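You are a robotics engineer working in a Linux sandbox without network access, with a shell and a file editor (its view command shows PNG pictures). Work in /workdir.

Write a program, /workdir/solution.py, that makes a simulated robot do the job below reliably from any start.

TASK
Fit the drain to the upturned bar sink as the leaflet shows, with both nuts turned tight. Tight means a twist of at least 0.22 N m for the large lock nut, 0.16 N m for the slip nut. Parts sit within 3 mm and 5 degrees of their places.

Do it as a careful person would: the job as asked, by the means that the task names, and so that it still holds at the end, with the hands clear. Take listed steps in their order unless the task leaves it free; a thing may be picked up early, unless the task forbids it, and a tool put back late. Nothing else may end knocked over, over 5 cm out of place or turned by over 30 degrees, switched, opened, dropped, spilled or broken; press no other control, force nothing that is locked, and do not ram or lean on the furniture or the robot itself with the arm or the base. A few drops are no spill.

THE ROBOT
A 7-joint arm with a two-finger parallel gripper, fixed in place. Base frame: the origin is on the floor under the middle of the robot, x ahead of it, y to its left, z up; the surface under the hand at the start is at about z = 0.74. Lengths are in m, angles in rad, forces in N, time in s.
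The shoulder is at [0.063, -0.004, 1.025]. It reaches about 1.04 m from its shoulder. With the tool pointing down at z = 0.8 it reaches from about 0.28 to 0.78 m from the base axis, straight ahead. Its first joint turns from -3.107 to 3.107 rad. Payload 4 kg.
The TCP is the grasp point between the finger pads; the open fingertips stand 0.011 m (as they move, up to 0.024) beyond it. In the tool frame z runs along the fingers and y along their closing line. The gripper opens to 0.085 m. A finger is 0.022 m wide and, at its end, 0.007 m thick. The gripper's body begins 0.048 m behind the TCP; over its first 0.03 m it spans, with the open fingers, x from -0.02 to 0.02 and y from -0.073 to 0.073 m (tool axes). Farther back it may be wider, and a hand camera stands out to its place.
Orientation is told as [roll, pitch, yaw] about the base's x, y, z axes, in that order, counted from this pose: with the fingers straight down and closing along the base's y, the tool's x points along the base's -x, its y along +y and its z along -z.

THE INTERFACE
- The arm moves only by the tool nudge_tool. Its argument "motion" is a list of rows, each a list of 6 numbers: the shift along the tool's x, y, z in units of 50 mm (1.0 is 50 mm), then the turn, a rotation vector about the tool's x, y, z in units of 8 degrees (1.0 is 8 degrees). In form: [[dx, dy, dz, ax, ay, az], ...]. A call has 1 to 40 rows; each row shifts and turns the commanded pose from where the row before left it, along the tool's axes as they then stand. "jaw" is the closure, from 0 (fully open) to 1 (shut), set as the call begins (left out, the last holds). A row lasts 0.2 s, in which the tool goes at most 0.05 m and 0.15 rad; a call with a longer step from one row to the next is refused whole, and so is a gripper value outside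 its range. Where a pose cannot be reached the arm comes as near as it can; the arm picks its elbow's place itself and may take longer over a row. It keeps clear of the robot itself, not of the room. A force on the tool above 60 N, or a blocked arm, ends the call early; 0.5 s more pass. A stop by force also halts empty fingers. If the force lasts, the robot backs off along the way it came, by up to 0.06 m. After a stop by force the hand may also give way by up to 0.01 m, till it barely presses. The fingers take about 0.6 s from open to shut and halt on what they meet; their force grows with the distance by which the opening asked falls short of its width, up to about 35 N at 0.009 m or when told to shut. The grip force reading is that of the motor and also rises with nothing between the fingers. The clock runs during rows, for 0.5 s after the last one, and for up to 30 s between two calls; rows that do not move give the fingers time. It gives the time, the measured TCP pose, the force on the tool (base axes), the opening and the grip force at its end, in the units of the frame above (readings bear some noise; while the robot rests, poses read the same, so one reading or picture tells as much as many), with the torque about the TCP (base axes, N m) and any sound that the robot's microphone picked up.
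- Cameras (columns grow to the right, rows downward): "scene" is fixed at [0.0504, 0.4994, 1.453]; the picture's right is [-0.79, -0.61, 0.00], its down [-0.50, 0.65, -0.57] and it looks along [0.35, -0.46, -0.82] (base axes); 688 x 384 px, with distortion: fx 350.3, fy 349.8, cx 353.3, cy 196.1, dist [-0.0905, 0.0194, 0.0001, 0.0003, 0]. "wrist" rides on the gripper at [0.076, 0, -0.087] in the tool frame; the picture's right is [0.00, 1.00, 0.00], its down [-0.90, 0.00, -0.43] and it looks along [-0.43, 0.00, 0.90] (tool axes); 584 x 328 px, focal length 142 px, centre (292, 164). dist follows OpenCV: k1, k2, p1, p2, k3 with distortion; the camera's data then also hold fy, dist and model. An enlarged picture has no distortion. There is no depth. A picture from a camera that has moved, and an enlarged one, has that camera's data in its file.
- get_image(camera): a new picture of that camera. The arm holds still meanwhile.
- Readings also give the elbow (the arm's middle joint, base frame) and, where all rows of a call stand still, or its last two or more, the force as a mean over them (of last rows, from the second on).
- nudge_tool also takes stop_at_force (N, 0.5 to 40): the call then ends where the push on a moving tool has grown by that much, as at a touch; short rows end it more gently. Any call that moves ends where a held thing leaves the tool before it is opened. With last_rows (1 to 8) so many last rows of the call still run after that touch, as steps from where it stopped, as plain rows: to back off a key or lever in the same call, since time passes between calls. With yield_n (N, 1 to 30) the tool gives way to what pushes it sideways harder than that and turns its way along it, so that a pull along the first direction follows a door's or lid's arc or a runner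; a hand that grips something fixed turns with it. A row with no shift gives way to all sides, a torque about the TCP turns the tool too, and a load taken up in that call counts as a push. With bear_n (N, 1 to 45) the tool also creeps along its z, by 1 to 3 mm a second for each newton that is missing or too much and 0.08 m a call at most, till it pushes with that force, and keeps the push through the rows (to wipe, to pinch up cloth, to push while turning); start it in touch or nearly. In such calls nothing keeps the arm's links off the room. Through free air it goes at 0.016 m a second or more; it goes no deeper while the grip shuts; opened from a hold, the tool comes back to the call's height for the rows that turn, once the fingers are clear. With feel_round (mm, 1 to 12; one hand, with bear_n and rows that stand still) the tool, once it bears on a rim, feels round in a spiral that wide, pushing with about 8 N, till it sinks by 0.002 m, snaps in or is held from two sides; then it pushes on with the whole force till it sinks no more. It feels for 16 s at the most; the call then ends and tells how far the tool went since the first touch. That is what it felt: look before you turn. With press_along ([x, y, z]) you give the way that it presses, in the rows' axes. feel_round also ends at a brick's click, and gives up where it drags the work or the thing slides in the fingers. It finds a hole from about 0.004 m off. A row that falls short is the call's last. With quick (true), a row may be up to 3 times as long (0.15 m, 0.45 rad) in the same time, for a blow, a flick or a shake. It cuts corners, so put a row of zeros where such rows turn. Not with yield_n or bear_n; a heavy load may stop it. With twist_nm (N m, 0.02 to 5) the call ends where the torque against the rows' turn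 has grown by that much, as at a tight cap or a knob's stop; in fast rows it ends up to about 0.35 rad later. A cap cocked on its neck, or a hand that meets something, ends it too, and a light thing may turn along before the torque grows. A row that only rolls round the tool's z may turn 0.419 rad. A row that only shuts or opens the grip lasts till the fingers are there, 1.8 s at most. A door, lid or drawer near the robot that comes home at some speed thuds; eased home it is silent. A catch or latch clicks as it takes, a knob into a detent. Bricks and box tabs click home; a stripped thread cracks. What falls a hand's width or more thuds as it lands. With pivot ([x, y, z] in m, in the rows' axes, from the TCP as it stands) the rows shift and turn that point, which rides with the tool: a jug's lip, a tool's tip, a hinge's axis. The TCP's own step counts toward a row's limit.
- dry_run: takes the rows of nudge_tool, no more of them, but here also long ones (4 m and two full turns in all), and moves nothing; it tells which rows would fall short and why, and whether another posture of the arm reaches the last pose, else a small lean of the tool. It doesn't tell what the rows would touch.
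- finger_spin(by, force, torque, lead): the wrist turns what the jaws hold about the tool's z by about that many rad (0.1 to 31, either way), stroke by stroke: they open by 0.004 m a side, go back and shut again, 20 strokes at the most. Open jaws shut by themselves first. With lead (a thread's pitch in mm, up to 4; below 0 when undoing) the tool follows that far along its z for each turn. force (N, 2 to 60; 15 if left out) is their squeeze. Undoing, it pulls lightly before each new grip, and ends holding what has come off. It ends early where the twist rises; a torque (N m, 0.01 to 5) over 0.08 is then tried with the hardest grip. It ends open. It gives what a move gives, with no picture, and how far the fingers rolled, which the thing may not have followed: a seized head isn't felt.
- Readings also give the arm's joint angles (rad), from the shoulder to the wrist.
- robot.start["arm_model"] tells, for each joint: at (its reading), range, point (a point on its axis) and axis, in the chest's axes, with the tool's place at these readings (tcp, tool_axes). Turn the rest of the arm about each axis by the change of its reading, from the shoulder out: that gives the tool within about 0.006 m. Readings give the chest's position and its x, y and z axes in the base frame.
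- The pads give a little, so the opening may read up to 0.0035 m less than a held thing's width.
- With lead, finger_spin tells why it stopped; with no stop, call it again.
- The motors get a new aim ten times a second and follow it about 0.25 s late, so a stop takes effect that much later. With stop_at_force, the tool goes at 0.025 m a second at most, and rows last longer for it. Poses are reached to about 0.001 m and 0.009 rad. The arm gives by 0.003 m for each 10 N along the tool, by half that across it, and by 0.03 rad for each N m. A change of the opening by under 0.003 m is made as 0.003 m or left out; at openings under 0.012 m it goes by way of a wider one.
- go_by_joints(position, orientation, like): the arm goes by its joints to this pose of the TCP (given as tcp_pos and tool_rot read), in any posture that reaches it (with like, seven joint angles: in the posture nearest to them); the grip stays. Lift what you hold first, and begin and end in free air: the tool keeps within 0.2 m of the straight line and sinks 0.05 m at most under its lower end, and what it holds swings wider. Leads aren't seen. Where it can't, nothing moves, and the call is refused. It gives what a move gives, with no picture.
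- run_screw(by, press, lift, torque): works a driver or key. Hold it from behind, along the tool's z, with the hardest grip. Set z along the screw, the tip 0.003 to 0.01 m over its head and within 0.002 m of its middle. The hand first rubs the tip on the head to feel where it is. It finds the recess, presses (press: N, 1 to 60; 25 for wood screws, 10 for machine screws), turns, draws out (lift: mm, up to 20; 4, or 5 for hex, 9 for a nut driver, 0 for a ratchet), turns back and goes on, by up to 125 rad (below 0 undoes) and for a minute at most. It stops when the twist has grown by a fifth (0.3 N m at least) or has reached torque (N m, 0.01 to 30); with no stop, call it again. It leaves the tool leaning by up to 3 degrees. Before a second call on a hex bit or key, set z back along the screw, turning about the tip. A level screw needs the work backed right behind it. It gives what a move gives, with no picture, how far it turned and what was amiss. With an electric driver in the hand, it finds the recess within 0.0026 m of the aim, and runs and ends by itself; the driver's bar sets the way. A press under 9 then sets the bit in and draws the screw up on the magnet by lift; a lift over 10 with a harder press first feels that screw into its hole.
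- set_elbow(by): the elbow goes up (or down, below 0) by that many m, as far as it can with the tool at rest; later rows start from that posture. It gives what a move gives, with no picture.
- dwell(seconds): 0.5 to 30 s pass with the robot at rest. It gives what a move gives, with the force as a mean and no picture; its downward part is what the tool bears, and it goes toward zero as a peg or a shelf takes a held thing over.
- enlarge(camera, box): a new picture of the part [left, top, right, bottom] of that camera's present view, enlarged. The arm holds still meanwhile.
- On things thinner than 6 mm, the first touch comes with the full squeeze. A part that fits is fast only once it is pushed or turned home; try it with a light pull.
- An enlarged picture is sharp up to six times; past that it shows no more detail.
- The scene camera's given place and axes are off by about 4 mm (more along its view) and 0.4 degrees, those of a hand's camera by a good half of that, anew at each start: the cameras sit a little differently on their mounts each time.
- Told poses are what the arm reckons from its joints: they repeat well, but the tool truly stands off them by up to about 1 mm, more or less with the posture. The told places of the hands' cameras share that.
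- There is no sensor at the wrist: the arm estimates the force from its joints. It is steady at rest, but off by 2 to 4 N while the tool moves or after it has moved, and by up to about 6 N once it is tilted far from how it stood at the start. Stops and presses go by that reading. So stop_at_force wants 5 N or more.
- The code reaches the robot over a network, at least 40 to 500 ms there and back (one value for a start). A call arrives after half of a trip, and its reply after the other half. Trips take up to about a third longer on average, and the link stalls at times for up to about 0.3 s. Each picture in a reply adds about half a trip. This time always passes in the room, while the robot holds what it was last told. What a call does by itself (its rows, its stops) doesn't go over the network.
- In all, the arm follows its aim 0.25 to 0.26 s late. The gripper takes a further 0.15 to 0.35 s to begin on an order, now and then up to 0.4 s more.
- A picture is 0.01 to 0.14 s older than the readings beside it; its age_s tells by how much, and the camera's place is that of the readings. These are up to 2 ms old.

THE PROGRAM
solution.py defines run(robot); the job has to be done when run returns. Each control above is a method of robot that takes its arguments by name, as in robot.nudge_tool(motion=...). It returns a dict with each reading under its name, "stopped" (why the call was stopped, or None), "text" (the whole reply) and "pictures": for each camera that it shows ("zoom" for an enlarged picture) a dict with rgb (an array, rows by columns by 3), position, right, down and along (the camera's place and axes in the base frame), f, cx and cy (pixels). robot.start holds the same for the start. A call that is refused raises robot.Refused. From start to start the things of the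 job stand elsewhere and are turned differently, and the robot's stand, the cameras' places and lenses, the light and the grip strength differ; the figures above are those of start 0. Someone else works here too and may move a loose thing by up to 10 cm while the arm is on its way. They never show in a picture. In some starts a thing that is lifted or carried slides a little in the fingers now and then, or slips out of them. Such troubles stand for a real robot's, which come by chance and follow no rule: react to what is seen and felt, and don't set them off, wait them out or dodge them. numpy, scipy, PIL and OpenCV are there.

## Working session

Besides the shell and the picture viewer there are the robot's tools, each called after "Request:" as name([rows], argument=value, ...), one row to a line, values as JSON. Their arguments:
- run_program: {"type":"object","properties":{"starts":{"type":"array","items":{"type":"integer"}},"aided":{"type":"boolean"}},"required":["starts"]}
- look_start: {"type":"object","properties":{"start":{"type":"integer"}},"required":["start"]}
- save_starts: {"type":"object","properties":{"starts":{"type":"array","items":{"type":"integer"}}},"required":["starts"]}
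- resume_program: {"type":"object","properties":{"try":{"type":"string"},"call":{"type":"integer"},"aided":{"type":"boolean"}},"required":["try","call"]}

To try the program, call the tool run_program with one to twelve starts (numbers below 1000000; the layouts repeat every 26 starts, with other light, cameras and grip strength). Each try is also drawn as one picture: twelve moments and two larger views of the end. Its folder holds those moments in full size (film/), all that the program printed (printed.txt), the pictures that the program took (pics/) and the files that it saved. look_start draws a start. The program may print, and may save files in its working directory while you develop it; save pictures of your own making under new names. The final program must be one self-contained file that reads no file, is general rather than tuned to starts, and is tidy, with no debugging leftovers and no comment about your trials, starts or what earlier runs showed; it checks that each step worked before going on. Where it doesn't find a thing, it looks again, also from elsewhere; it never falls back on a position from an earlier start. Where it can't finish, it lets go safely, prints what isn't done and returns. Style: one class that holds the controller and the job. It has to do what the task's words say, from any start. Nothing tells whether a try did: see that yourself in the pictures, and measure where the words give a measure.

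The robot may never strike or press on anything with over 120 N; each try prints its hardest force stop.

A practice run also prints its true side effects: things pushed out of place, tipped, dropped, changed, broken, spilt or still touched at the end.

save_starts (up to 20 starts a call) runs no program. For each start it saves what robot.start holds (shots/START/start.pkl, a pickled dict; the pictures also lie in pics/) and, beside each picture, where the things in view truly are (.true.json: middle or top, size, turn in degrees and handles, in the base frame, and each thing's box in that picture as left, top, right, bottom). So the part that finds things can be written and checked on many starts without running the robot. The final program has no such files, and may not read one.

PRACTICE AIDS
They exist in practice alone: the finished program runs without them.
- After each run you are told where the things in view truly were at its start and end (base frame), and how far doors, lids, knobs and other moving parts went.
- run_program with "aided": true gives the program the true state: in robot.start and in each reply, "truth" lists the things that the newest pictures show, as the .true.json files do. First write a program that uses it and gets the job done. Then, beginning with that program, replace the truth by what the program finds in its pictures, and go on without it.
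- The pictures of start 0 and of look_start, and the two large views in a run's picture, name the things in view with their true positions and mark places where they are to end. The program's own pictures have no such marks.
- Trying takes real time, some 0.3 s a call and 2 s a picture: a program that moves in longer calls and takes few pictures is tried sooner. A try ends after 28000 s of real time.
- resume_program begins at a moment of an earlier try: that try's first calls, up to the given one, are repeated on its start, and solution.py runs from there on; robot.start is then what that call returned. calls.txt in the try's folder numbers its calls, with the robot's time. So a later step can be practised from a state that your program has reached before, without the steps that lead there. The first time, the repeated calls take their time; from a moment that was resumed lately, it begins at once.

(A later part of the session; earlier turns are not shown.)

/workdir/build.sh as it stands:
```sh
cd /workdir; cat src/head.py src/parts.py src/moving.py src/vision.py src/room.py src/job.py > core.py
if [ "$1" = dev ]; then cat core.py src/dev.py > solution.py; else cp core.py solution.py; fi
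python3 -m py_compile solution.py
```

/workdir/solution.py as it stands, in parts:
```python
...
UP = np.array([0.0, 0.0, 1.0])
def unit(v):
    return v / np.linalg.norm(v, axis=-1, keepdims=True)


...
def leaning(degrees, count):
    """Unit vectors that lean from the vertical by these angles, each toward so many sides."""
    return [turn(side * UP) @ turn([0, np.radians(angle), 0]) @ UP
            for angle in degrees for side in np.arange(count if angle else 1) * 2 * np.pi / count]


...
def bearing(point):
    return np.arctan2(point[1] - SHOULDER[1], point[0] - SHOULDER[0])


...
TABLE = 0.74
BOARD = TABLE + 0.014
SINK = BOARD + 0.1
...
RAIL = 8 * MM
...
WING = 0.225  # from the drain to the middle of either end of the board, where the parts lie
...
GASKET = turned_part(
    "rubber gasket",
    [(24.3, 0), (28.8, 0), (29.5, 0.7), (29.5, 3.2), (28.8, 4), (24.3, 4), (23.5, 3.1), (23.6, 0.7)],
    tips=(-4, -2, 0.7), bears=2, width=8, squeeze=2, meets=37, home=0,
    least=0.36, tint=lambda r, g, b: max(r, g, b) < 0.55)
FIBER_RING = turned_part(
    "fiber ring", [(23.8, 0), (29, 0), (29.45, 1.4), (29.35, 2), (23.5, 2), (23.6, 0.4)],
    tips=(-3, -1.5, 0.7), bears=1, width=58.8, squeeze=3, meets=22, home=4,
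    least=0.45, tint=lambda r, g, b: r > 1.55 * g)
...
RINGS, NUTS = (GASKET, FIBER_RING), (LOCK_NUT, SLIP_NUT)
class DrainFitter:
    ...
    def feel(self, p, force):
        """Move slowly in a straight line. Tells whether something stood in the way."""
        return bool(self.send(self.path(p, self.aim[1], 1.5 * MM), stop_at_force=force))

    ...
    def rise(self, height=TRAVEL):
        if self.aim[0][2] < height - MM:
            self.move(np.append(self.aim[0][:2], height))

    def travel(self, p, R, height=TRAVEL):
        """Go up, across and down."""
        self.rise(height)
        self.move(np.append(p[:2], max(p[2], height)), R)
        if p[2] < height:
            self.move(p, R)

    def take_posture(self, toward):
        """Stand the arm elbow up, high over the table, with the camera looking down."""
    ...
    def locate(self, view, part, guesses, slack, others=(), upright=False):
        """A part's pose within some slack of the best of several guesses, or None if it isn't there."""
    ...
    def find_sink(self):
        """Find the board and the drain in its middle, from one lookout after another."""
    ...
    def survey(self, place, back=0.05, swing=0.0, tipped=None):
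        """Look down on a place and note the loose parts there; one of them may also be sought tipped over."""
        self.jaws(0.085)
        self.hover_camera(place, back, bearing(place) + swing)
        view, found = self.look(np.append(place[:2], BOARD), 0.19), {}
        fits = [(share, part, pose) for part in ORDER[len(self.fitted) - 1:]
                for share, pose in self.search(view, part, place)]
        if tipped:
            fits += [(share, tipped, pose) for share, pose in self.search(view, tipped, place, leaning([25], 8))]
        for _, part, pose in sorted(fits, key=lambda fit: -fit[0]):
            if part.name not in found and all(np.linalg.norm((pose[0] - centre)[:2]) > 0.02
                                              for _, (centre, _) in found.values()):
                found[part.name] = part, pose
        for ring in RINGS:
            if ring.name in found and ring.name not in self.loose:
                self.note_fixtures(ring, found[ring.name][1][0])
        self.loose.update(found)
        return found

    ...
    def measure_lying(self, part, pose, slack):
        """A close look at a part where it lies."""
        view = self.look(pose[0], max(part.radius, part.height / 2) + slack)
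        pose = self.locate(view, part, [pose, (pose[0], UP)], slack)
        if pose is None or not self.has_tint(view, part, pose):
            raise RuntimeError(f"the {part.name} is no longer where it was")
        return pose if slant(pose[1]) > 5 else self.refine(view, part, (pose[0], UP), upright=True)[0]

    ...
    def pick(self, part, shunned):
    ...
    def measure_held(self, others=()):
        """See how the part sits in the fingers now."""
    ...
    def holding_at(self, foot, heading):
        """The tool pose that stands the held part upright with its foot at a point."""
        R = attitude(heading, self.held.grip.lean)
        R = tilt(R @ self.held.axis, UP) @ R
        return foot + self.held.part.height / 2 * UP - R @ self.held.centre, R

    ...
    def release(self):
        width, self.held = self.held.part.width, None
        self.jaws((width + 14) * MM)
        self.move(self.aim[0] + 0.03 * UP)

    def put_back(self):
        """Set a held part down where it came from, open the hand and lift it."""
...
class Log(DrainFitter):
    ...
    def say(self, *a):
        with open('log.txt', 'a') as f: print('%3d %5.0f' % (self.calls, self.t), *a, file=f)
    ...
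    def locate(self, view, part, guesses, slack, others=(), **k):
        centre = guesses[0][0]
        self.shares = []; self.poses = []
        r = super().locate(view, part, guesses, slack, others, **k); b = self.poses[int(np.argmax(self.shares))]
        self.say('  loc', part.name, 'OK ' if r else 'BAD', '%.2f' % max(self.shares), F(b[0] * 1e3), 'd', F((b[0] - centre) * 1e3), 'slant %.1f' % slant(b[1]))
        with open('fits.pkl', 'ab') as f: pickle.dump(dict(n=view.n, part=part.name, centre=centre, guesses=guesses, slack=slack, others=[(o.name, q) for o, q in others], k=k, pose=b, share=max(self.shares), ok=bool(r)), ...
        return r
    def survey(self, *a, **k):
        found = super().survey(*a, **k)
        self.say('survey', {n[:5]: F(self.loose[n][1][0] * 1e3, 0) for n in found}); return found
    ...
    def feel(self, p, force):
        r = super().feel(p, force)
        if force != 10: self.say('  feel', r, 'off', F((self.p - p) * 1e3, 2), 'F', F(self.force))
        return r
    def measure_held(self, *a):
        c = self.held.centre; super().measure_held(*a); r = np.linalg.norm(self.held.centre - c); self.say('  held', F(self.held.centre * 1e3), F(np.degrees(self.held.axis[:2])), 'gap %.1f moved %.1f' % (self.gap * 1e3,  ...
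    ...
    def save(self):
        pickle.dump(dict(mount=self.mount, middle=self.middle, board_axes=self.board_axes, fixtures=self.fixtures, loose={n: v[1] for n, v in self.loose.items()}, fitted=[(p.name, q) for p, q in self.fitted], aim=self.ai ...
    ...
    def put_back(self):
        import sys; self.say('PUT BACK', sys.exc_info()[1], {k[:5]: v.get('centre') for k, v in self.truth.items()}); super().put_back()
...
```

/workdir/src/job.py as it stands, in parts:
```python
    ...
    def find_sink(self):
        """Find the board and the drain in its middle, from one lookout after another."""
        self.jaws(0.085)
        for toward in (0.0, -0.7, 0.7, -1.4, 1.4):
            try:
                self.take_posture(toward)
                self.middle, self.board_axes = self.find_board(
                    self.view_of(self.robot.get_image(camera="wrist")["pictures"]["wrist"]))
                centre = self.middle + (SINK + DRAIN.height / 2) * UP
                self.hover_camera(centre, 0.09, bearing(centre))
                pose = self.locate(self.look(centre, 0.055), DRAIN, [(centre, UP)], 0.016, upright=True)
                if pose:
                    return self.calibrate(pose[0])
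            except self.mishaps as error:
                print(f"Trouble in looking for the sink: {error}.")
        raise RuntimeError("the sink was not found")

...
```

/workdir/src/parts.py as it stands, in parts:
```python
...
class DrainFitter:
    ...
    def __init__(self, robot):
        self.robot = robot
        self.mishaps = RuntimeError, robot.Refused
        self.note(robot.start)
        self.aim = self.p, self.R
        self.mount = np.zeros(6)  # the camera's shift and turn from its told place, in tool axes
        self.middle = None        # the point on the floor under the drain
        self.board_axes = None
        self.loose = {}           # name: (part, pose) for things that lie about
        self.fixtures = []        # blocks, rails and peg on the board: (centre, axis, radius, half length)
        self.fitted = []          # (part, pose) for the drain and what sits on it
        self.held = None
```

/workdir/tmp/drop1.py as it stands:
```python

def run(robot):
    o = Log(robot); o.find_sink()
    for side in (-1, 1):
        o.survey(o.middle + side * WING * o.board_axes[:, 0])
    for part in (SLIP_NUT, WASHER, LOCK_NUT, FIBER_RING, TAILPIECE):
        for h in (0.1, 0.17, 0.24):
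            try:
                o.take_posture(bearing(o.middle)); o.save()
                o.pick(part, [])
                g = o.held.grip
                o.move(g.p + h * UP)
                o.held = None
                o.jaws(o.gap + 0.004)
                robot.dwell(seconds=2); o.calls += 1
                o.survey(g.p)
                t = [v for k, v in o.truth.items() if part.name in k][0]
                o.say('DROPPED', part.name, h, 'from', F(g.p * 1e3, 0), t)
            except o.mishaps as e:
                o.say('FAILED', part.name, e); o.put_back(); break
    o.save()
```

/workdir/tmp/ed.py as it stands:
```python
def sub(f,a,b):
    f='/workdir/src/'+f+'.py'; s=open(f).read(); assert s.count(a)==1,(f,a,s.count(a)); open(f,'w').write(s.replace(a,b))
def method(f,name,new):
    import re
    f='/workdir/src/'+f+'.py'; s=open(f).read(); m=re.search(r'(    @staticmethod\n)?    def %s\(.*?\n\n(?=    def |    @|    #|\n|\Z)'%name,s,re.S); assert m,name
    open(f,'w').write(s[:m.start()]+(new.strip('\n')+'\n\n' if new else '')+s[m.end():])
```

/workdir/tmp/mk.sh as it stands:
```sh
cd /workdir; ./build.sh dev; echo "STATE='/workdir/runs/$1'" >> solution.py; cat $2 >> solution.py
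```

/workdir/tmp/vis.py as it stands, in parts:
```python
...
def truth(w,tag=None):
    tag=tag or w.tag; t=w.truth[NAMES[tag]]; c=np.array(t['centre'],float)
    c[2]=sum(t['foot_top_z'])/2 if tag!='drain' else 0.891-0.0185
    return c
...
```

Request:
run_program(starts=[85,90,83,91,99,101], aided=true)

```text
start 85: the program crashed; ended at 148 s after 65 calls; force stops 0; side effects: none; picture: runs/034_start85/film.png
truly, at the start (base frame, m): rubber gasket middle [0.515, 0.015, 0.764], turned -90.0 degrees; fiber ring middle [0.605, 0.015, 0.763], turned -90.0 degrees; collared washer middle [0.505, -0.368, 0.761], turned -153.0 degrees; flanged tailpiece middle [0.66, -0.42, 0.791], turned -103.0 degrees; large lock nut middle [0.695, 0.015, 0.76], turned -90.0 degrees; slip nut middle [0.589, -0.389, 0.761], turned 158.0 degrees
truly, at the end (base frame, m): rubber gasket middle [0.515, 0.015, 0.764], turned -90.0 degrees; fiber ring middle [0.605, 0.015, 0.763], turned -90.0 degrees; collared washer middle [0.505, -0.368, 0.761], turned -153.0 degrees; flanged tailpiece middle [0.66, -0.42, 0.791], turned -103.0 degrees; large lock nut middle [0.695, 0.015, 0.76], turned -90.0 degrees; slip nut middle [0.553, -0.431, 0.761], turned 164.0 degrees; upturned bar sink middle [0.605, -0.2, 0.822], turned -90.0 degrees; sink drain board middle [0.605, -0.2, 0.752], turned -90.0 degrees; scrap tray middle [0.6, -0.645, 0.753], turned -90.0 degrees; leaflet middle [0.88, -0.2, 0.873], turned -90.0 degrees
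Traceback (most recent call last):
  File "solution.py", line 983, in run
    o.pick(part, [])
    ~~~~~~^^^^^^^^^^
  File "solution.py", line 654, in pick
    pose = self.measure_lying(part, pose, 0.012)
  File "solution.py", line 637, in measure_lying
    raise RuntimeError(f"the {part.name} is no longer where it was")
RuntimeError: the slip nut is no longer where it was

During handling of the above exception, another exception occurred:

Traceback (most recent call last):
  File "solution.py", line 992, in run
    except o.mishaps as e:
           ^^^^^^^^^
AttributeError: 'Log' object has no attribute 'mishaps'

start 90: the program ran to its end; ended at 855 s after 410 calls; force stops 0; side effects: drain slip nut was dropped, not set down; drain lock nut was dropped, not set down; picture: runs/034_start90/film.png
truly, at the start (base frame, m): rubber gasket middle [0.515, -0.035, 0.764], turned -90.0 degrees; fiber ring middle [0.605, -0.035, 0.763], turned -90.0 degrees; collared washer middle [0.515, -0.465, 0.761], turned -90.0 degrees; flanged tailpiece middle [0.663, -0.443, 0.791], turned 44.0 degrees; large lock nut middle [0.695, -0.035, 0.76], turned -90.0 degrees; slip nut middle [0.595, -0.525, 0.761], turned 71.0 degrees
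truly, at the end (base frame, m): rubber gasket middle [0.515, -0.035, 0.764], turned -90.0 degrees; fiber ring middle [0.573, -0.035, 0.764], turned -90.0 degrees; collared washer middle [0.525, -0.467, 0.761], turned -15.0 degrees; flanged tailpiece middle [0.617, -0.419, 0.791], turned 47.0 degrees; large lock nut middle [0.694, -0.036, 0.76], turned -96.0 degrees; slip nut middle [0.572, -0.503, 0.761], turned 73.0 degrees; upturned bar sink middle [0.605, -0.25, 0.822], turned -90.0 degrees; sink drain board middle [0.605, -0.25, 0.752], turned -90.0 degrees; leaflet middle [0.879, -0.257, 0.873], turned -88.0 degrees; scrap tray middle [0.6, -0.695, 0.753], turned -90.0 degrees

start 83: the program ran to its end; ended at 779 s after 411 calls; force stops 0; side effects: drain slip nut was dropped, not set down; drain lock nut was dropped, not set down; picture: runs/034_start83/film.png
truly, at the start (base frame, m): rubber gasket middle [0.735, -0.115, 0.764], turned 90.0 degrees; fiber ring middle [0.645, -0.115, 0.763], turned 90.0 degrees; collared washer middle [0.577, 0.358, 0.761], turned -99.0 degrees; flanged tailpiece middle [0.568, 0.272, 0.791], turned 44.0 degrees; large lock nut middle [0.555, -0.115, 0.76], turned 90.0 degrees; slip nut middle [0.672, 0.386, 0.761], turned -85.0 degrees; leaflet middle [0.379, 0.112, 0.873], turned 92.0 degrees; upturned bar sink middle [0.645, 0.1, 0.822], turned 90.0 degrees; sink drain board middle [0.645, 0.1, 0.752], turned 90.0 degrees
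truly, at the end (base frame, m): rubber gasket middle [0.735, -0.115, 0.764], turned 90.0 degrees; fiber ring middle [0.674, -0.116, 0.761], turned 95.0 degrees; collared washer middle [0.552, 0.378, 0.761], turned -99.0 degrees; flanged tailpiece middle [0.567, 0.272, 0.791], turned 43.0 degrees; large lock nut middle [0.555, -0.116, 0.76], turned 100.0 degrees; slip nut middle [0.643, 0.367, 0.761], turned -68.0 degrees; leaflet middle [0.379, 0.112, 0.873], turned 92.0 degrees; upturned bar sink middle [0.645, 0.1, 0.822], turned 90.0 degrees; sink drain board middle [0.645, 0.1, 0.752], turned 90.0 degrees

start 91: the program crashed; ended at 555 s after 292 calls; force stops 0; side effects: drain lock nut was dropped, not set down; drain slip nut was dropped, not set down; picture: runs/034_start91/film.png
truly, at the start (base frame, m): rubber gasket middle [0.515, -0.035, 0.764], turned -90.0 degrees; fiber ring middle [0.605, -0.035, 0.763], turned -90.0 degrees; collared washer middle [0.521, -0.481, 0.761], turned -135.0 degrees; flanged tailpiece middle [0.746, -0.408, 0.791], turned 179.0 degrees; large lock nut middle [0.69, -0.057, 0.76], turned -23.0 degrees; slip nut middle [0.585, -0.49, 0.761], turned 2.0 degrees
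truly, at the end (base frame, m): rubber gasket middle [0.515, -0.035, 0.764], turned -90.0 degrees; fiber ring middle [0.629, -0.035, 0.762], turned -90.0 degrees; collared washer middle [0.511, -0.486, 0.761], turned 154.0 degrees; flanged tailpiece middle [0.746, -0.408, 0.791], turned 179.0 degrees; large lock nut middle [0.689, -0.056, 0.76], turned -11.0 degrees; slip nut middle [0.562, -0.47, 0.761], turned 16.0 degrees; upturned bar sink middle [0.605, -0.25, 0.822], turned -90.0 degrees; sink drain board middle [0.605, -0.25, 0.752], turned -90.0 degrees; leaflet middle [0.884, -0.255, 0.873], turned -89.0 degrees
Traceback (most recent call last):
  File "solution.py", line 983, in run
    o.pick(part, [])
    ~~~~~~^^^^^^^^^^
  File "solution.py", line 654, in pick
    pose = self.measure_lying(part, pose, 0.012)
  File "solution.py", line 637, in measure_lying
    raise RuntimeError(f"the {part.name} is no longer where it was")
RuntimeError: the fiber ring is no longer where it was

During handling of the above exception, another exception occurred:

Traceback (most recent call last):
  File "solution.py", line 992, in run
    except o.mishaps as e:
           ^^^^^^^^^
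AttributeError: 'Log' object has no attribute 'mishaps'

start 99: the program crashed; ended at 966 s after 415 calls; force stops 0; side effects: drain lock nut was dropped, not set down; drain slip nut was dropped, not set down; picture: runs/034_start99/film.png
truly, at the start (base frame, m): rubber gasket middle [0.515, 0.065, 0.764], turned -90.0 degrees; fiber ring middle [0.605, 0.065, 0.763], turned -90.0 degrees; collared washer middle [0.525, -0.328, 0.761], turned -123.0 degrees; flanged tailpiece middle [0.695, -0.365, 0.791], turned -90.0 degrees; large lock nut middle [0.697, 0.027, 0.76], turned 23.0 degrees; slip nut middle [0.59, -0.408, 0.761], turned 83.0 degrees
truly, at the end (base frame, m): rubber gasket middle [0.515, 0.065, 0.764], turned -90.0 degrees; fiber ring middle [0.626, 0.067, 0.763], turned -91.0 degrees; collared washer middle [0.524, -0.328, 0.761], turned -127.0 degrees; flanged tailpiece middle [0.627, -0.347, 0.771], turned -131.0 degrees; large lock nut middle [0.698, 0.026, 0.76], turned 20.0 degrees; slip nut middle [0.583, -0.401, 0.761], turned 101.0 degrees; upturned bar sink middle [0.605, -0.15, 0.822], turned -90.0 degrees; sink drain board middle [0.605, -0.15, 0.752], turned -90.0 degrees
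Traceback (most recent call last):
  File "solution.py", line 983, in run
    o.pick(part, [])
    ~~~~~~^^^^^^^^^^
  File "solution.py", line 649, in pick
    pose = self.find(part)
  File "solution.py", line 630, in find
    raise RuntimeError(f"the {part.name} was not found")
RuntimeError: the tailpiece was not found

During handling of the above exception, another exception occurred:

Traceback (most recent call last):
  File "solution.py", line 992, in run
    except o.mishaps as e:
           ^^^^^^^^^
AttributeError: 'Log' object has no attribute 'mishaps'

start 101: the program crashed; ended at 84 s after 32 calls; force stops 0; side effects: none; picture: runs/034_start101/film.png
truly, at the start (base frame, m): rubber gasket middle [0.515, -0.085, 0.764], turned -90.0 degrees; fiber ring middle [0.605, -0.085, 0.763], turned -90.0 degrees; collared washer middle [0.485, -0.469, 0.761], turned 107.0 degrees; flanged tailpiece middle [0.618, -0.47, 0.791], turned 151.0 degrees; large lock nut middle [0.695, -0.085, 0.76], turned -90.0 degrees; slip nut middle [0.604, -0.553, 0.761], turned -164.0 degrees; upturned bar sink middle [0.605, -0.3, 0.822], turned -90.0 degrees
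truly, at the end (base frame, m): rubber gasket middle [0.515, -0.085, 0.764], turned -90.0 degrees; fiber ring middle [0.605, -0.085, 0.763], turned -90.0 degrees; collared washer middle [0.485, -0.469, 0.761], turned 107.0 degrees; flanged tailpiece middle [0.618, -0.47, 0.791], turned 151.0 degrees; large lock nut middle [0.695, -0.085, 0.76], turned -90.0 degrees; slip nut middle [0.553, -0.482, 0.761], turned -162.0 degrees; scrap tray middle [0.6, -0.745, 0.753], turned -90.0 degrees; upturned bar sink middle [0.605, -0.3, 0.822], turned -90.0 degrees; sink drain board middle [0.605, -0.3, 0.752], turned -90.0 degrees; leaflet middle [0.874, -0.269, 0.873], turned -91.0 degrees
Traceback (most recent call last):
  File "solution.py", line 983, in run
    o.pick(part, [])
    ~~~~~~^^^^^^^^^^
  File "solution.py", line 654, in pick
    pose = self.measure_lying(part, pose, 0.012)
  File "solution.py", line 637, in measure_lying
    raise RuntimeError(f"the {part.name} is no longer where it was")
RuntimeError: the slip nut is no longer where it was

During handling of the above exception, another exception occurred:

Traceback (most recent call last):
  File "solution.py", line 992, in run
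    except o.mishaps as e:
           ^^^^^^^^^
AttributeError: 'Log' object has no attribute 'mishaps'
```

```bash
cd /workdir
grep -n "self.robot = robot\|mishaps\|self.robot.Refused" src/*.py; cat > tmp/e.py <<'EOF'
from ed import *
sub('parts','        self.robot = robot\n','        self.robot = robot\n        self.mishaps = RuntimeError, robot.Refused\n')
sub('job','''            except (RuntimeError, self.robot.Refused) as error:
                print(f"Trouble with''','''            except self.mishaps as error:
                print(f"Trouble with''')
sub('job','except (RuntimeError, self.robot.Refused) as error:','except self.mishaps as error:')
EOF
python3 tmp/e.py && ./build.sh dev && grep -n "mishaps" src/*.py; for d in runs/034_*; do echo "## $d"; grep DROPPED $d/log.txt | sed "s/{.*'centre': /c /; s/'size'/s/" | cut -c1-210; done
```

```text
src/job.py:22:            except self.mishaps as error:
src/job.py:319:            except (RuntimeError, self.robot.Refused) as error:
src/job.py:332:        except (RuntimeError, self.robot.Refused) as error:
src/moving.py:95:            except self.robot.Refused:  # no way by the joints from here: go by rows, and try from there
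src/parts.py:64:        self.robot = robot
src/job.py:22:            except self.mishaps as error:
src/job.py:319:            except self.mishaps as error:
src/job.py:332:        except self.mishaps as error:
src/parts.py:65:        self.mishaps = RuntimeError, robot.Refused
## runs/034_start101
## runs/034_start83
 48   106 DROPPED slip nut 0.1 from [670.0, 385.0, 779.0] c [0.671, 0.386, 0.761], s: [0.048, 0.048, 0.015], 'yaw': -83.0, 'tilt': 0, 'foot_top_z': [0.754, 0.769]}
 74   154 DROPPED slip nut 0.17 from [669.0, 385.0, 779.0] c [0.665, 0.382, 0.761], s: [0.048, 0.048, 0.015], 'yaw': -79.0, 'tilt': 0, 'foot_top_z': [0.754, 0.769]}
100   201 DROPPED slip nut 0.24 from [664.0, 381.0, 779.0] c [0.643, 0.367, 0.761], s: [0.048, 0.048, 0.015], 'yaw': -68.0, 'tilt': 0, 'foot_top_z': [0.754, 0.769]}
126   248 DROPPED collared washer 0.1 from [577.0, 358.0, 780.0] c [0.579, 0.356, 0.761], s: [0.037, 0.037, 0.014], 'yaw': -101.0, 'tilt': 0, 'foot_top_z': [0.754, 0.768]}
152   295 DROPPED collared washer 0.17 from [578.0, 356.0, 781.0] c [0.569, 0.366, 0.761], s: [0.037, 0.037, 0.014], 'yaw': -90.0, 'tilt': 0, 'foot_top_z': [0.754, 0.768]}
178   344 DROPPED collared washer 0.24 from [568.0, 366.0, 781.0] c [0.552, 0.378, 0.761], s: [0.037, 0.037, 0.014], 'yaw': -99.0, 'tilt': 0, 'foot_top_z': [0.754, 0.768]}
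204   389 DROPPED lock nut 0.1 from [555.0, -115.0, 776.0] c [0.554, -0.116, 0.76], s: [0.058, 0.058, 0.012], 'yaw': 96.0, 'tilt': 0, 'foot_top_z': [0.754, 0.766]}
230   435 DROPPED lock nut 0.17 from [554.0, -116.0, 776.0] c [0.554, -0.116, 0.76], s: [0.058, 0.058, 0.012], 'yaw': 89.0, 'tilt': 0, 'foot_top_z': [0.754, 0.766]}
256   481 DROPPED lock nut 0.24 from [554.0, -116.0, 776.0] c [0.555, -0.116, 0.76], s: [0.058, 0.058, 0.012], 'yaw': 100.0, 'tilt': 0, 'foot_top_z': [0.754, 0.766]}
282   531 DROPPED fiber ring 0.1 from [644.0, -115.0, 778.0] c [0.644, -0.118, 0.763], s: [0.059, 0.059, 0.002], 'yaw': 95.0, 'tilt': 0, 'foot_top_z': [0.762, 0.764]}
308   582 DROPPED fiber ring 0.17 from [643.0, -118.0, 778.0] c [0.673, -0.115, 0.761], s: [0.059, 0.059, 0.002], 'yaw': 95.0, 'tilt': 13, 'foot_top_z': [0.753, 0.769]}
334   630 DROPPED fiber ring 0.24 from [674.0, -113.0, 780.0] c [0.674, -0.116, 0.761], s: [0.059, 0.059, 0.002], 'yaw': 95.0, 'tilt': 12, 'foot_top_z': [0.753, 0.769]}
360   680 DROPPED tailpiece 0.1 from [568.0, 272.0, 817.0] c [0.568, 0.272, 0.791], s: [0.037, 0.037, 0.075], 'yaw': 38.0, 'tilt': 0, 'foot_top_z': [0.754, 0.829]}
386   729 DROPPED tailpiece 0.17 from [567.0, 272.0, 817.0] c [0.568, 0.272, 0.791], s: [0.037, 0.037, 0.075], 'yaw': 31.0, 'tilt': 0, 'foot_top_z': [0.754, 0.829]}
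411   779 DROPPED tailpiece 0.24 from [567.0, 272.0, 817.0] c [0.567, 0.272, 0.791], s: [0.037, 0.037, 0.075], 'yaw': 43.0, 'tilt': 0, 'foot_top_z': [0.754, 0.829]}
## runs/034_start85
 53   124 DROPPED slip nut 0.1 from [588.0, -390.0, 779.0] c [0.589, -0.389, 0.761], s: [0.048, 0.048, 0.015], 'yaw': 158.0, 'tilt': 0, 'foot_top_z': [0.754, 0.769]}
## runs/034_start90
 47   112 DROPPED slip nut 0.1 from [592.0, -524.0, 779.0] c [0.594, -0.524, 0.761], s: [0.048, 0.048, 0.015], 'yaw': 68.0, 'tilt': 0, 'foot_top_z': [0.754, 0.769]}
 73   164 DROPPED slip nut 0.17 from [592.0, -522.0, 779.0] c [0.591, -0.52, 0.761], s: [0.048, 0.048, 0.015], 'yaw': 62.0, 'tilt': 0, 'foot_top_z': [0.754, 0.769]}
 99   216 DROPPED slip nut 0.24 from [589.0, -519.0, 779.0] c [0.572, -0.503, 0.761], s: [0.048, 0.048, 0.015], 'yaw': 73.0, 'tilt': 0, 'foot_top_z': [0.754, 0.769]}
125   268 DROPPED collared washer 0.1 from [514.0, -466.0, 780.0] c [0.516, -0.471, 0.761], s: [0.037, 0.037, 0.014], 'yaw': -92.0, 'tilt': 0, 'foot_top_z': [0.754, 0.768]}
151   320 DROPPED collared washer 0.17 from [516.0, -472.0, 780.0] c [0.517, -0.471, 0.761], s: [0.037, 0.037, 0.014], 'yaw': -84.0, 'tilt': 0, 'foot_top_z': [0.754, 0.768]}
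177   372 DROPPED collared washer 0.24 from [516.0, -471.0, 780.0] c [0.525, -0.467, 0.761], s: [0.037, 0.037, 0.014], 'yaw': -15.0, 'tilt': 180, 'foot_top_z': [0.754, 0.768]}
203   424 DROPPED lock nut 0.1 from [695.0, -36.0, 776.0] c [0.694, -0.035, 0.76], s: [0.058, 0.058, 0.012], 'yaw': -95.0, 'tilt': 0, 'foot_top_z': [0.754, 0.766]}
229   475 DROPPED lock nut 0.17 from [694.0, -36.0, 776.0] c [0.694, -0.036, 0.76], s: [0.058, 0.058, 0.012], 'yaw': -89.0, 'tilt': 0, 'foot_top_z': [0.754, 0.766]}
255   527 DROPPED lock nut 0.24 from [694.0, -36.0, 776.0] c [0.694, -0.036, 0.76], s: [0.058, 0.058, 0.012], 'yaw': -96.0, 'tilt': 0, 'foot_top_z': [0.754, 0.766]}
281   582 DROPPED fiber ring 0.1 from [604.0, -36.0, 778.0] c [0.604, -0.034, 0.763], s: [0.059, 0.059, 0.002], 'yaw': -90.0, 'tilt': 0, 'foot_top_z': [0.762, 0.764]}
307   638 DROPPED fiber ring 0.17 from [604.0, -35.0, 778.0] c [0.601, -0.034, 0.763], s: [0.059, 0.059, 0.002], 'yaw': -90.0, 'tilt': 0, 'foot_top_z': [0.762, 0.764]}
333   694 DROPPED fiber ring 0.24 from [601.0, -35.0, 778.0] c [0.573, -0.035, 0.764], s: [0.059, 0.059, 0.002], 'yaw': -90.0, 'tilt': 5, 'foot_top_z': [0.761, 0.768]}
359   746 DROPPED tailpiece 0.1 from [661.0, -443.0, 817.0] c [0.663, -0.443, 0.791], s: [0.037, 0.037, 0.075], 'yaw': 37.0, 'tilt': 0, 'foot_top_z': [0.754, 0.829]}
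385   800 DROPPED tailpiece 0.17 from [661.0, -442.0, 817.0] c [0.647, -0.433, 0.791], s: [0.037, 0.037, 0.075], 'yaw': 45.0, 'tilt': 0, 'foot_top_z': [0.754, 0.829]}
410   854 DROPPED tailpiece 0.24 from [646.0, -433.0, 817.0] c [0.617, -0.419, 0.791], s: [0.037, 0.037, 0.075], 'yaw': 47.0, 'tilt': 0, 'foot_top_z': [0.754, 0.829]}
## runs/034_start91
 48   104 DROPPED slip nut 0.1 from [584.0, -488.0, 779.0] c [0.586, -0.489, 0.761], s: [0.048, 0.048, 0.015], 'yaw': 8.0, 'tilt': 0, 'foot_top_z': [0.754, 0.769]}
 74   150 DROPPED slip nut 0.17 from [585.0, -488.0, 779.0] c [0.584, -0.487, 0.761], s: [0.048, 0.048, 0.015], 'yaw': 6.0, 'tilt': 0, 'foot_top_z': [0.754, 0.769]}
100   196 DROPPED slip nut 0.24 from [583.0, -486.0, 779.0] c [0.562, -0.47, 0.761], s: [0.048, 0.048, 0.015], 'yaw': 16.0, 'tilt': 0, 'foot_top_z': [0.754, 0.769]}
126   246 DROPPED collared washer 0.1 from [520.0, -481.0, 781.0] c [0.52, -0.484, 0.761], s: [0.037, 0.037, 0.014], 'yaw': -140.0, 'tilt': 0, 'foot_top_z': [0.754, 0.768]}
152   297 DROPPED collared washer 0.17 from [520.0, -483.0, 781.0] c [0.517, -0.473, 0.761], s: [0.037, 0.037, 0.014], 'yaw': -163.0, 'tilt': 0, 'foot_top_z': [0.754, 0.768]}
178   345 DROPPED collared washer 0.24 from [518.0, -473.0, 781.0] c [0.511, -0.486, 0.761], s: [0.037, 0.037, 0.014], 'yaw': 154.0, 'tilt': 180, 'foot_top_z': [0.754, 0.768]}
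204   392 DROPPED lock nut 0.1 from [690.0, -56.0, 776.0] c [0.689, -0.057, 0.76], s: [0.058, 0.058, 0.012], 'yaw': -16.0, 'tilt': 0, 'foot_top_z': [0.754, 0.766]}
230   438 DROPPED lock nut 0.17 from [689.0, -56.0, 776.0] c [0.689, -0.056, 0.76], s: [0.058, 0.058, 0.012], 'yaw': -22.0, 'tilt': 0, 'foot_top_z': [0.754, 0.766]}
256   483 DROPPED lock nut 0.24 from [689.0, -56.0, 776.0] c [0.689, -0.056, 0.76], s: [0.058, 0.058, 0.012], 'yaw': -11.0, 'tilt': 0, 'foot_top_z': [0.754, 0.766]}
282   533 DROPPED fiber ring 0.1 from [605.0, -35.0, 778.0] c [0.629, -0.035, 0.762], s: [0.059, 0.059, 0.002], 'yaw': -90.0, 'tilt': 14, 'foot_top_z': [0.754, 0.77]}
## runs/034_start99
 47   119 DROPPED slip nut 0.1 from [590.0, -408.0, 779.0] c [0.59, -0.407, 0.761], s: [0.048, 0.048, 0.015], 'yaw': 88.0, 'tilt': 0, 'foot_top_z': [0.754, 0.769]}
 73   176 DROPPED slip nut 0.17 from [591.0, -407.0, 779.0] c [0.591, -0.408, 0.761], s: [0.048, 0.048, 0.015], 'yaw': 93.0, 'tilt': 0, 'foot_top_z': [0.754, 0.769]}
 99   232 DROPPED slip nut 0.24 from [591.0, -407.0, 778.0] c [0.583, -0.401, 0.761], s: [0.048, 0.048, 0.015], 'yaw': 101.0, 'tilt': 0, 'foot_top_z': [0.754, 0.769]}
125   287 DROPPED collared washer 0.1 from [525.0, -328.0, 780.0] c [0.525, -0.328, 0.761], s: [0.037, 0.037, 0.014], 'yaw': -134.0, 'tilt': 0, 'foot_top_z': [0.754, 0.768]}
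151   342 DROPPED collared washer 0.17 from [525.0, -328.0, 780.0] c [0.525, -0.328, 0.761], s: [0.037, 0.037, 0.014], 'yaw': -136.0, 'tilt': 0, 'foot_top_z': [0.754, 0.768]}
177   398 DROPPED collared washer 0.24 from [525.0, -328.0, 780.0] c [0.524, -0.328, 0.761], s: [0.037, 0.037, 0.014], 'yaw': -127.0, 'tilt': 0, 'foot_top_z': [0.754, 0.768]}
203   454 DROPPED lock nut 0.1 from [698.0, 27.0, 775.0] c [0.697, 0.027, 0.76], s: [0.058, 0.058, 0.012], 'yaw': 21.0, 'tilt': 0, 'foot_top_z': [0.754, 0.766]}
229   510 DROPPED lock nut 0.17 from [697.0, 27.0, 775.0] c [0.697, 0.026, 0.76], s: [0.058, 0.058, 0.012], 'yaw': 27.0, 'tilt': 0, 'foot_top_z': [0.754, 0.766]}
255   568 DROPPED lock nut 0.24 from [698.0, 26.0, 775.0] c [0.698, 0.026, 0.76], s: [0.058, 0.058, 0.012], 'yaw': 20.0, 'tilt': 0, 'foot_top_z': [0.754, 0.766]}
281   628 DROPPED fiber ring 0.1 from [606.0, 66.0, 778.0] c [0.606, 0.065, 0.763], s: [0.059, 0.059, 0.002], 'yaw': -88.0, 'tilt': 0, 'foot_top_z': [0.762, 0.764]}
307   687 DROPPED fiber ring 0.17 from [606.0, 66.0, 778.0] c [0.605, 0.065, 0.763], s: [0.059, 0.059, 0.002], 'yaw': -89.0, 'tilt': 0, 'foot_top_z': [0.762, 0.764]}
333   747 DROPPED fiber ring 0.24 from [606.0, 66.0, 778.0] c [0.626, 0.067, 0.763], s: [0.059, 0.059, 0.002], 'yaw': -91.0, 'tilt': 164, 'foot_top_z': [0.754, 0.772]}
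359   803 DROPPED tailpiece 0.1 from [694.0, -364.0, 817.0] c [0.695, -0.365, 0.791], s: [0.037, 0.037, 0.075], 'yaw': -90.0, 'tilt': 0, 'foot_top_z': [0.754, 0.829]}
385   862 DROPPED tailpiece 0.17 from [694.0, -364.0, 817.0] c [0.627, -0.347, 0.771], s: [0.037, 0.037, 0.075], 'yaw': -131.0, 'tilt': 92, 'foot_top_z': [0.747, 0.796]}
```

```bash
cd /workdir
cat > tmp/e.py <<'EOF'
from ed import *
sub('job','''        pose = self.locate(view, part, [pose, (pose[0], UP)], slack)''','''        pose = self.locate(view, part, [pose, *((pose[0], axis) for axis in leaning([0, 14], 8))], slack)''')
sub('job','leaning([25], 8)','leaning([13, 25], 8)')
EOF
python3 tmp/e.py; cat > tmp/ring1.py <<'EOF'

def run(robot):
    o = Log(robot); o.find_sink()
    for side in (-1, 1):
        o.survey(o.middle + side * WING * o.board_axes[:, 0])
    along, across = o.board_axes.T[:2]
    g0, f0 = (o.loose[p.name][1][0].copy() for p in RINGS)
    out = unit((g0 - f0) * [1, 1, 0]); wing = unit((f0 - o.middle) * [1, 1, 0])
    top = o.middle + SINK * UP
    plan = [(GASKET, np.append(g0[:2], BOARD + RAIL) + 0.024 * out), (GASKET, np.append(g0[:2], BOARD + RAIL) + 0.03 * wing),
            (GASKET, top - 0.057 * wing + 0.0 * out), (FIBER_RING, np.append(f0[:2], BOARD + RAIL) + 0.026 * out),
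            (FIBER_RING, np.append(f0[:2], BOARD + RAIL) - 0.02 * wing), (FIBER_RING, top + 0.06 * wing), (FIBER_RING, top + 0.06 * out), 
            (FIBER_RING, np.append(f0[:2], TABLE) + 0.12 * wing), (FIBER_RING, np.append(f0[:2], BOARD + RAIL)), (GASKET, np.append(g0[:2], BOARD + RAIL))]
    for part, foot in plan:
        shunned = []
        for k in range(4):
            try:
                o.take_posture(bearing(o.middle)); o.save()
                o.pick(part, shunned)
                p, R = o.holding_at(foot + 0.008 * UP, bearing(foot))
                o.travel(p + 0.02 * UP, R); o.measure_held()
                o.feel(p, 8); o.release(); o.rise()
                o.survey(foot)
                t = [v for n, v in o.truth.items() if part.name in n][0]
                o.say('SET', part.name, 'tries', k + 1, t['centre'], t['tilt'])
                break
            except o.mishaps as e:
                o.say('FAILED', part.name, e); o.put_back()
EOF
tmp/mk.sh none tmp/ring1.py; python3 -m py_compile solution.py && echo ok
```

```text
ok
```

Request:
run_program(starts=[85,90,83,94], aided=true)

```text
start 85: the program crashed; ended at 938 s after 451 calls; force stops 0; side effects: none; picture: runs/035_start85/film.png
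truly, at the start (base frame, m): rubber gasket middle [0.515, 0.015, 0.764], turned -90.0 degrees; fiber ring middle [0.605, 0.015, 0.763], turned -90.0 degrees; collared washer middle [0.505, -0.368, 0.761], turned -153.0 degrees; flanged tailpiece middle [0.66, -0.42, 0.791], turned -103.0 degrees; large lock nut middle [0.695, 0.015, 0.76], turned -90.0 degrees; slip nut middle [0.589, -0.389, 0.761], turned 158.0 degrees
truly, at the end (base frame, m): rubber gasket middle [0.604, -0.258, 0.856], turned -107.0 degrees; fiber ring middle [0.606, -0.141, 0.855], turned -175.0 degrees; collared washer middle [0.505, -0.368, 0.761], turned -153.0 degrees; flanged tailpiece middle [0.66, -0.42, 0.791], turned -103.0 degrees; large lock nut middle [0.695, 0.015, 0.76], turned -90.0 degrees; slip nut middle [0.589, -0.389, 0.761], turned 158.0 degrees; upturned bar sink middle [0.605, -0.201, 0.822], turned -90.0 degrees; sink drain board middle [0.605, -0.2, 0.752], turned -90.0 degrees; leaflet middle [0.88, -0.2, 0.873], turned -90.0 degrees
Traceback (most recent call last):
  File "solution.py", line 993, in run
    o.pick(part, shunned)
    ~~~~~~^^^^^^^^^^^^^^^
  File "solution.py", line 660, in pick
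    if not self.steer(grip.p, grip.R, np.zeros(3), above - 0.015, 3):
           ~~~~~~~~~~^^^^^^^^^^^^^^^^^^^^^^^^^^^^^^^^^^^^^^^^^^^^^^^
  File "solution.py", line 931, in steer
    r = super().steer(p, R, point, *a); self.say('  steer err', F((self.p + self.R @ point - p - R @ point) * 1e3, 2), 'F', F(self.force)); return r
  File "solution.py", line 226, in steer
    self.move(p + height * UP, R)
    ~~~~~~~~~^^^^^^^^^^^^^^^^^^^^
  File "solution.py", line 215, in move
    raise RuntimeError(stopped or "the arm fell short of its aim")
RuntimeError: the arm fell short of its aim

During handling of the above exception, another exception occurred:

Traceback (most recent call last):
  File "solution.py", line 1002, in run
    o.say('FAILED', part.name, e); o.put_back()
                                   ~~~~~~~~~~^^
  File "solution.py", line 971, in put_back
    import sys; self.say('PUT BACK', sys.exc_info()[1], {k[:5]: v.get('centre') for k, v in self.truth.items()}); super().put_back()
                                                                                                                  ~~~~~~~~~~~~~~~~^^
  File "solution.py", line 747, in put_back
    self.rise()
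    ~~~~~~~~~^^
  File "solution.py", line 236, in rise
    self.move(np.append(self.aim[0][:2], height))
    ~~~~~~~~~^^^^^^^^^^^^^^^^^^^^^^^^^^^^^^^^^^^^
  File "solution.py", line 215, in move
    raise RuntimeError(stopped or "the arm fell short of its aim")
RuntimeError: the arm fell short of its aim

start 90: the program ran to its end; ended at 1654 s after 616 calls; force stops 0; side effects: none; picture: runs/035_start90/film.png
truly, at the start (base frame, m): rubber gasket middle [0.515, -0.035, 0.764], turned -90.0 degrees; fiber ring middle [0.605, -0.035, 0.763], turned -90.0 degrees; collared washer middle [0.515, -0.465, 0.761], turned -90.0 degrees; flanged tailpiece middle [0.663, -0.443, 0.791], turned 44.0 degrees; large lock nut middle [0.695, -0.035, 0.76], turned -90.0 degrees; slip nut middle [0.595, -0.525, 0.761], turned 71.0 degrees
truly, at the end (base frame, m): rubber gasket middle [0.604, -0.309, 0.856], turned -119.0 degrees; fiber ring middle [0.606, -0.19, 0.855], turned -34.0 degrees; collared washer middle [0.515, -0.465, 0.761], turned -90.0 degrees; flanged tailpiece middle [0.663, -0.443, 0.791], turned 44.0 degrees; large lock nut middle [0.695, -0.035, 0.76], turned -90.0 degrees; slip nut middle [0.595, -0.525, 0.761], turned 71.0 degrees; upturned bar sink middle [0.605, -0.251, 0.822], turned -90.0 degrees; sink drain board middle [0.605, -0.25, 0.752], turned -90.0 degrees; leaflet middle [0.879, -0.257, 0.873], turned -88.0 degrees

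start 83: the program ran to its end; ended at 1039 s after 480 calls; force stops 0; side effects: none; picture: runs/035_start83/film.png
truly, at the start (base frame, m): rubber gasket middle [0.735, -0.115, 0.764], turned 90.0 degrees; fiber ring middle [0.645, -0.115, 0.763], turned 90.0 degrees; collared washer middle [0.577, 0.358, 0.761], turned -99.0 degrees; flanged tailpiece middle [0.568, 0.272, 0.791], turned 44.0 degrees; large lock nut middle [0.555, -0.115, 0.76], turned 90.0 degrees; slip nut middle [0.672, 0.386, 0.761], turned -85.0 degrees; leaflet middle [0.379, 0.112, 0.873], turned 92.0 degrees; upturned bar sink middle [0.645, 0.1, 0.822], turned 90.0 degrees; sink drain board middle [0.645, 0.1, 0.752], turned 90.0 degrees
truly, at the end (base frame, m): rubber gasket middle [0.734, -0.116, 0.764], turned 115.0 degrees; fiber ring middle [0.669, -0.113, 0.762], turned 166.0 degrees; collared washer middle [0.577, 0.358, 0.761], turned -99.0 degrees; flanged tailpiece middle [0.568, 0.272, 0.791], turned 44.0 degrees; large lock nut middle [0.555, -0.115, 0.76], turned 90.0 degrees; slip nut middle [0.672, 0.386, 0.761], turned -85.0 degrees; upturned bar sink middle [0.645, 0.1, 0.822], turned 90.0 degrees; sink drain board middle [0.645, 0.1, 0.752], turned 90.0 degrees; leaflet middle [0.379, 0.112, 0.873], turned 92.0 degrees

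start 94: the program crashed; ended at 453 s after 195 calls; force stops 0; side effects: drain fiber is still touched; picture: runs/035_start94/film.png
truly, at the start (base frame, m): rubber gasket middle [0.368, -0.672, 0.764], turned 45.0 degrees; fiber ring middle [0.304, -0.608, 0.763], turned 45.0 degrees; collared washer middle [0.687, -0.282, 0.761], turned -180.0 degrees; flanged tailpiece middle [0.529, -0.274, 0.791], turned 138.0 degrees; large lock nut middle [0.235, -0.51, 0.76], turned 131.0 degrees; slip nut middle [0.592, -0.316, 0.761], turned 148.0 degrees; leaflet middle [0.272, -0.247, 0.873], turned 45.0 degrees; upturned bar sink middle [0.456, -0.456, 0.822], turned 45.0 degrees; sink drain board middle [0.456, -0.456, 0.752], turned 45.0 degrees
truly, at the end (base frame, m): rubber gasket middle [0.497, -0.415, 0.856], turned 73.0 degrees; fiber ring middle [0.415, -0.498, 1.033], turned -148.0 degrees; collared washer middle [0.687, -0.282, 0.761], turned -180.0 degrees; flanged tailpiece middle [0.529, -0.274, 0.791], turned 138.0 degrees; large lock nut middle [0.235, -0.51, 0.76], turned 131.0 degrees; slip nut middle [0.592, -0.316, 0.761], turned 148.0 degrees; upturned bar sink middle [0.456, -0.456, 0.822], turned 45.0 degrees; sink drain board middle [0.456, -0.456, 0.752], turned 45.0 degrees; leaflet middle [0.272, -0.247, 0.873], turned 45.0 degrees
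Traceback (most recent call last):
  File "solution.py", line 995, in run
    o.travel(p + 0.02 * UP, R); o.measure_held()
    ~~~~~~~~^^^^^^^^^^^^^^^^^^
  File "solution.py", line 243, in travel
    self.move(p, R)
    ~~~~~~~~~^^^^^^
  File "solution.py", line 215, in move
    raise RuntimeError(stopped or "the arm fell short of its aim")
RuntimeError: the arm fell short of its aim

During handling of the above exception, another exception occurred:

Traceback (most recent call last):
  File "solution.py", line 1002, in run
    o.say('FAILED', part.name, e); o.put_back()
                                   ~~~~~~~~~~^^
  File "solution.py", line 971, in put_back
    import sys; self.say('PUT BACK', sys.exc_info()[1], {k[:5]: v.get('centre') for k, v in self.truth.items()}); super().put_back()
                                                                                                                  ~~~~~~~~~~~~~~~~^^
  File "solution.py", line 741, in put_back
    self.travel(grip.p + 0.02 * UP, grip.R, TRAVEL + 0.03)
    ~~~~~~~~~~~^^^^^^^^^^^^^^^^^^^^^^^^^^^^^^^^^^^^^^^^^^^
  File "solution.py", line 240, in travel
    self.rise(height)
    ~~~~~~~~~^^^^^^^^
  File "solution.py", line 236, in rise
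    self.move(np.append(self.aim[0][:2], height))
    ~~~~~~~~~^^^^^^^^^^^^^^^^^^^^^^^^^^^^^^^^^^^^
  File "solution.py", line 215, in move
    raise RuntimeError(stopped or "the arm fell short of its aim")
RuntimeError: the arm fell short of its aim
```

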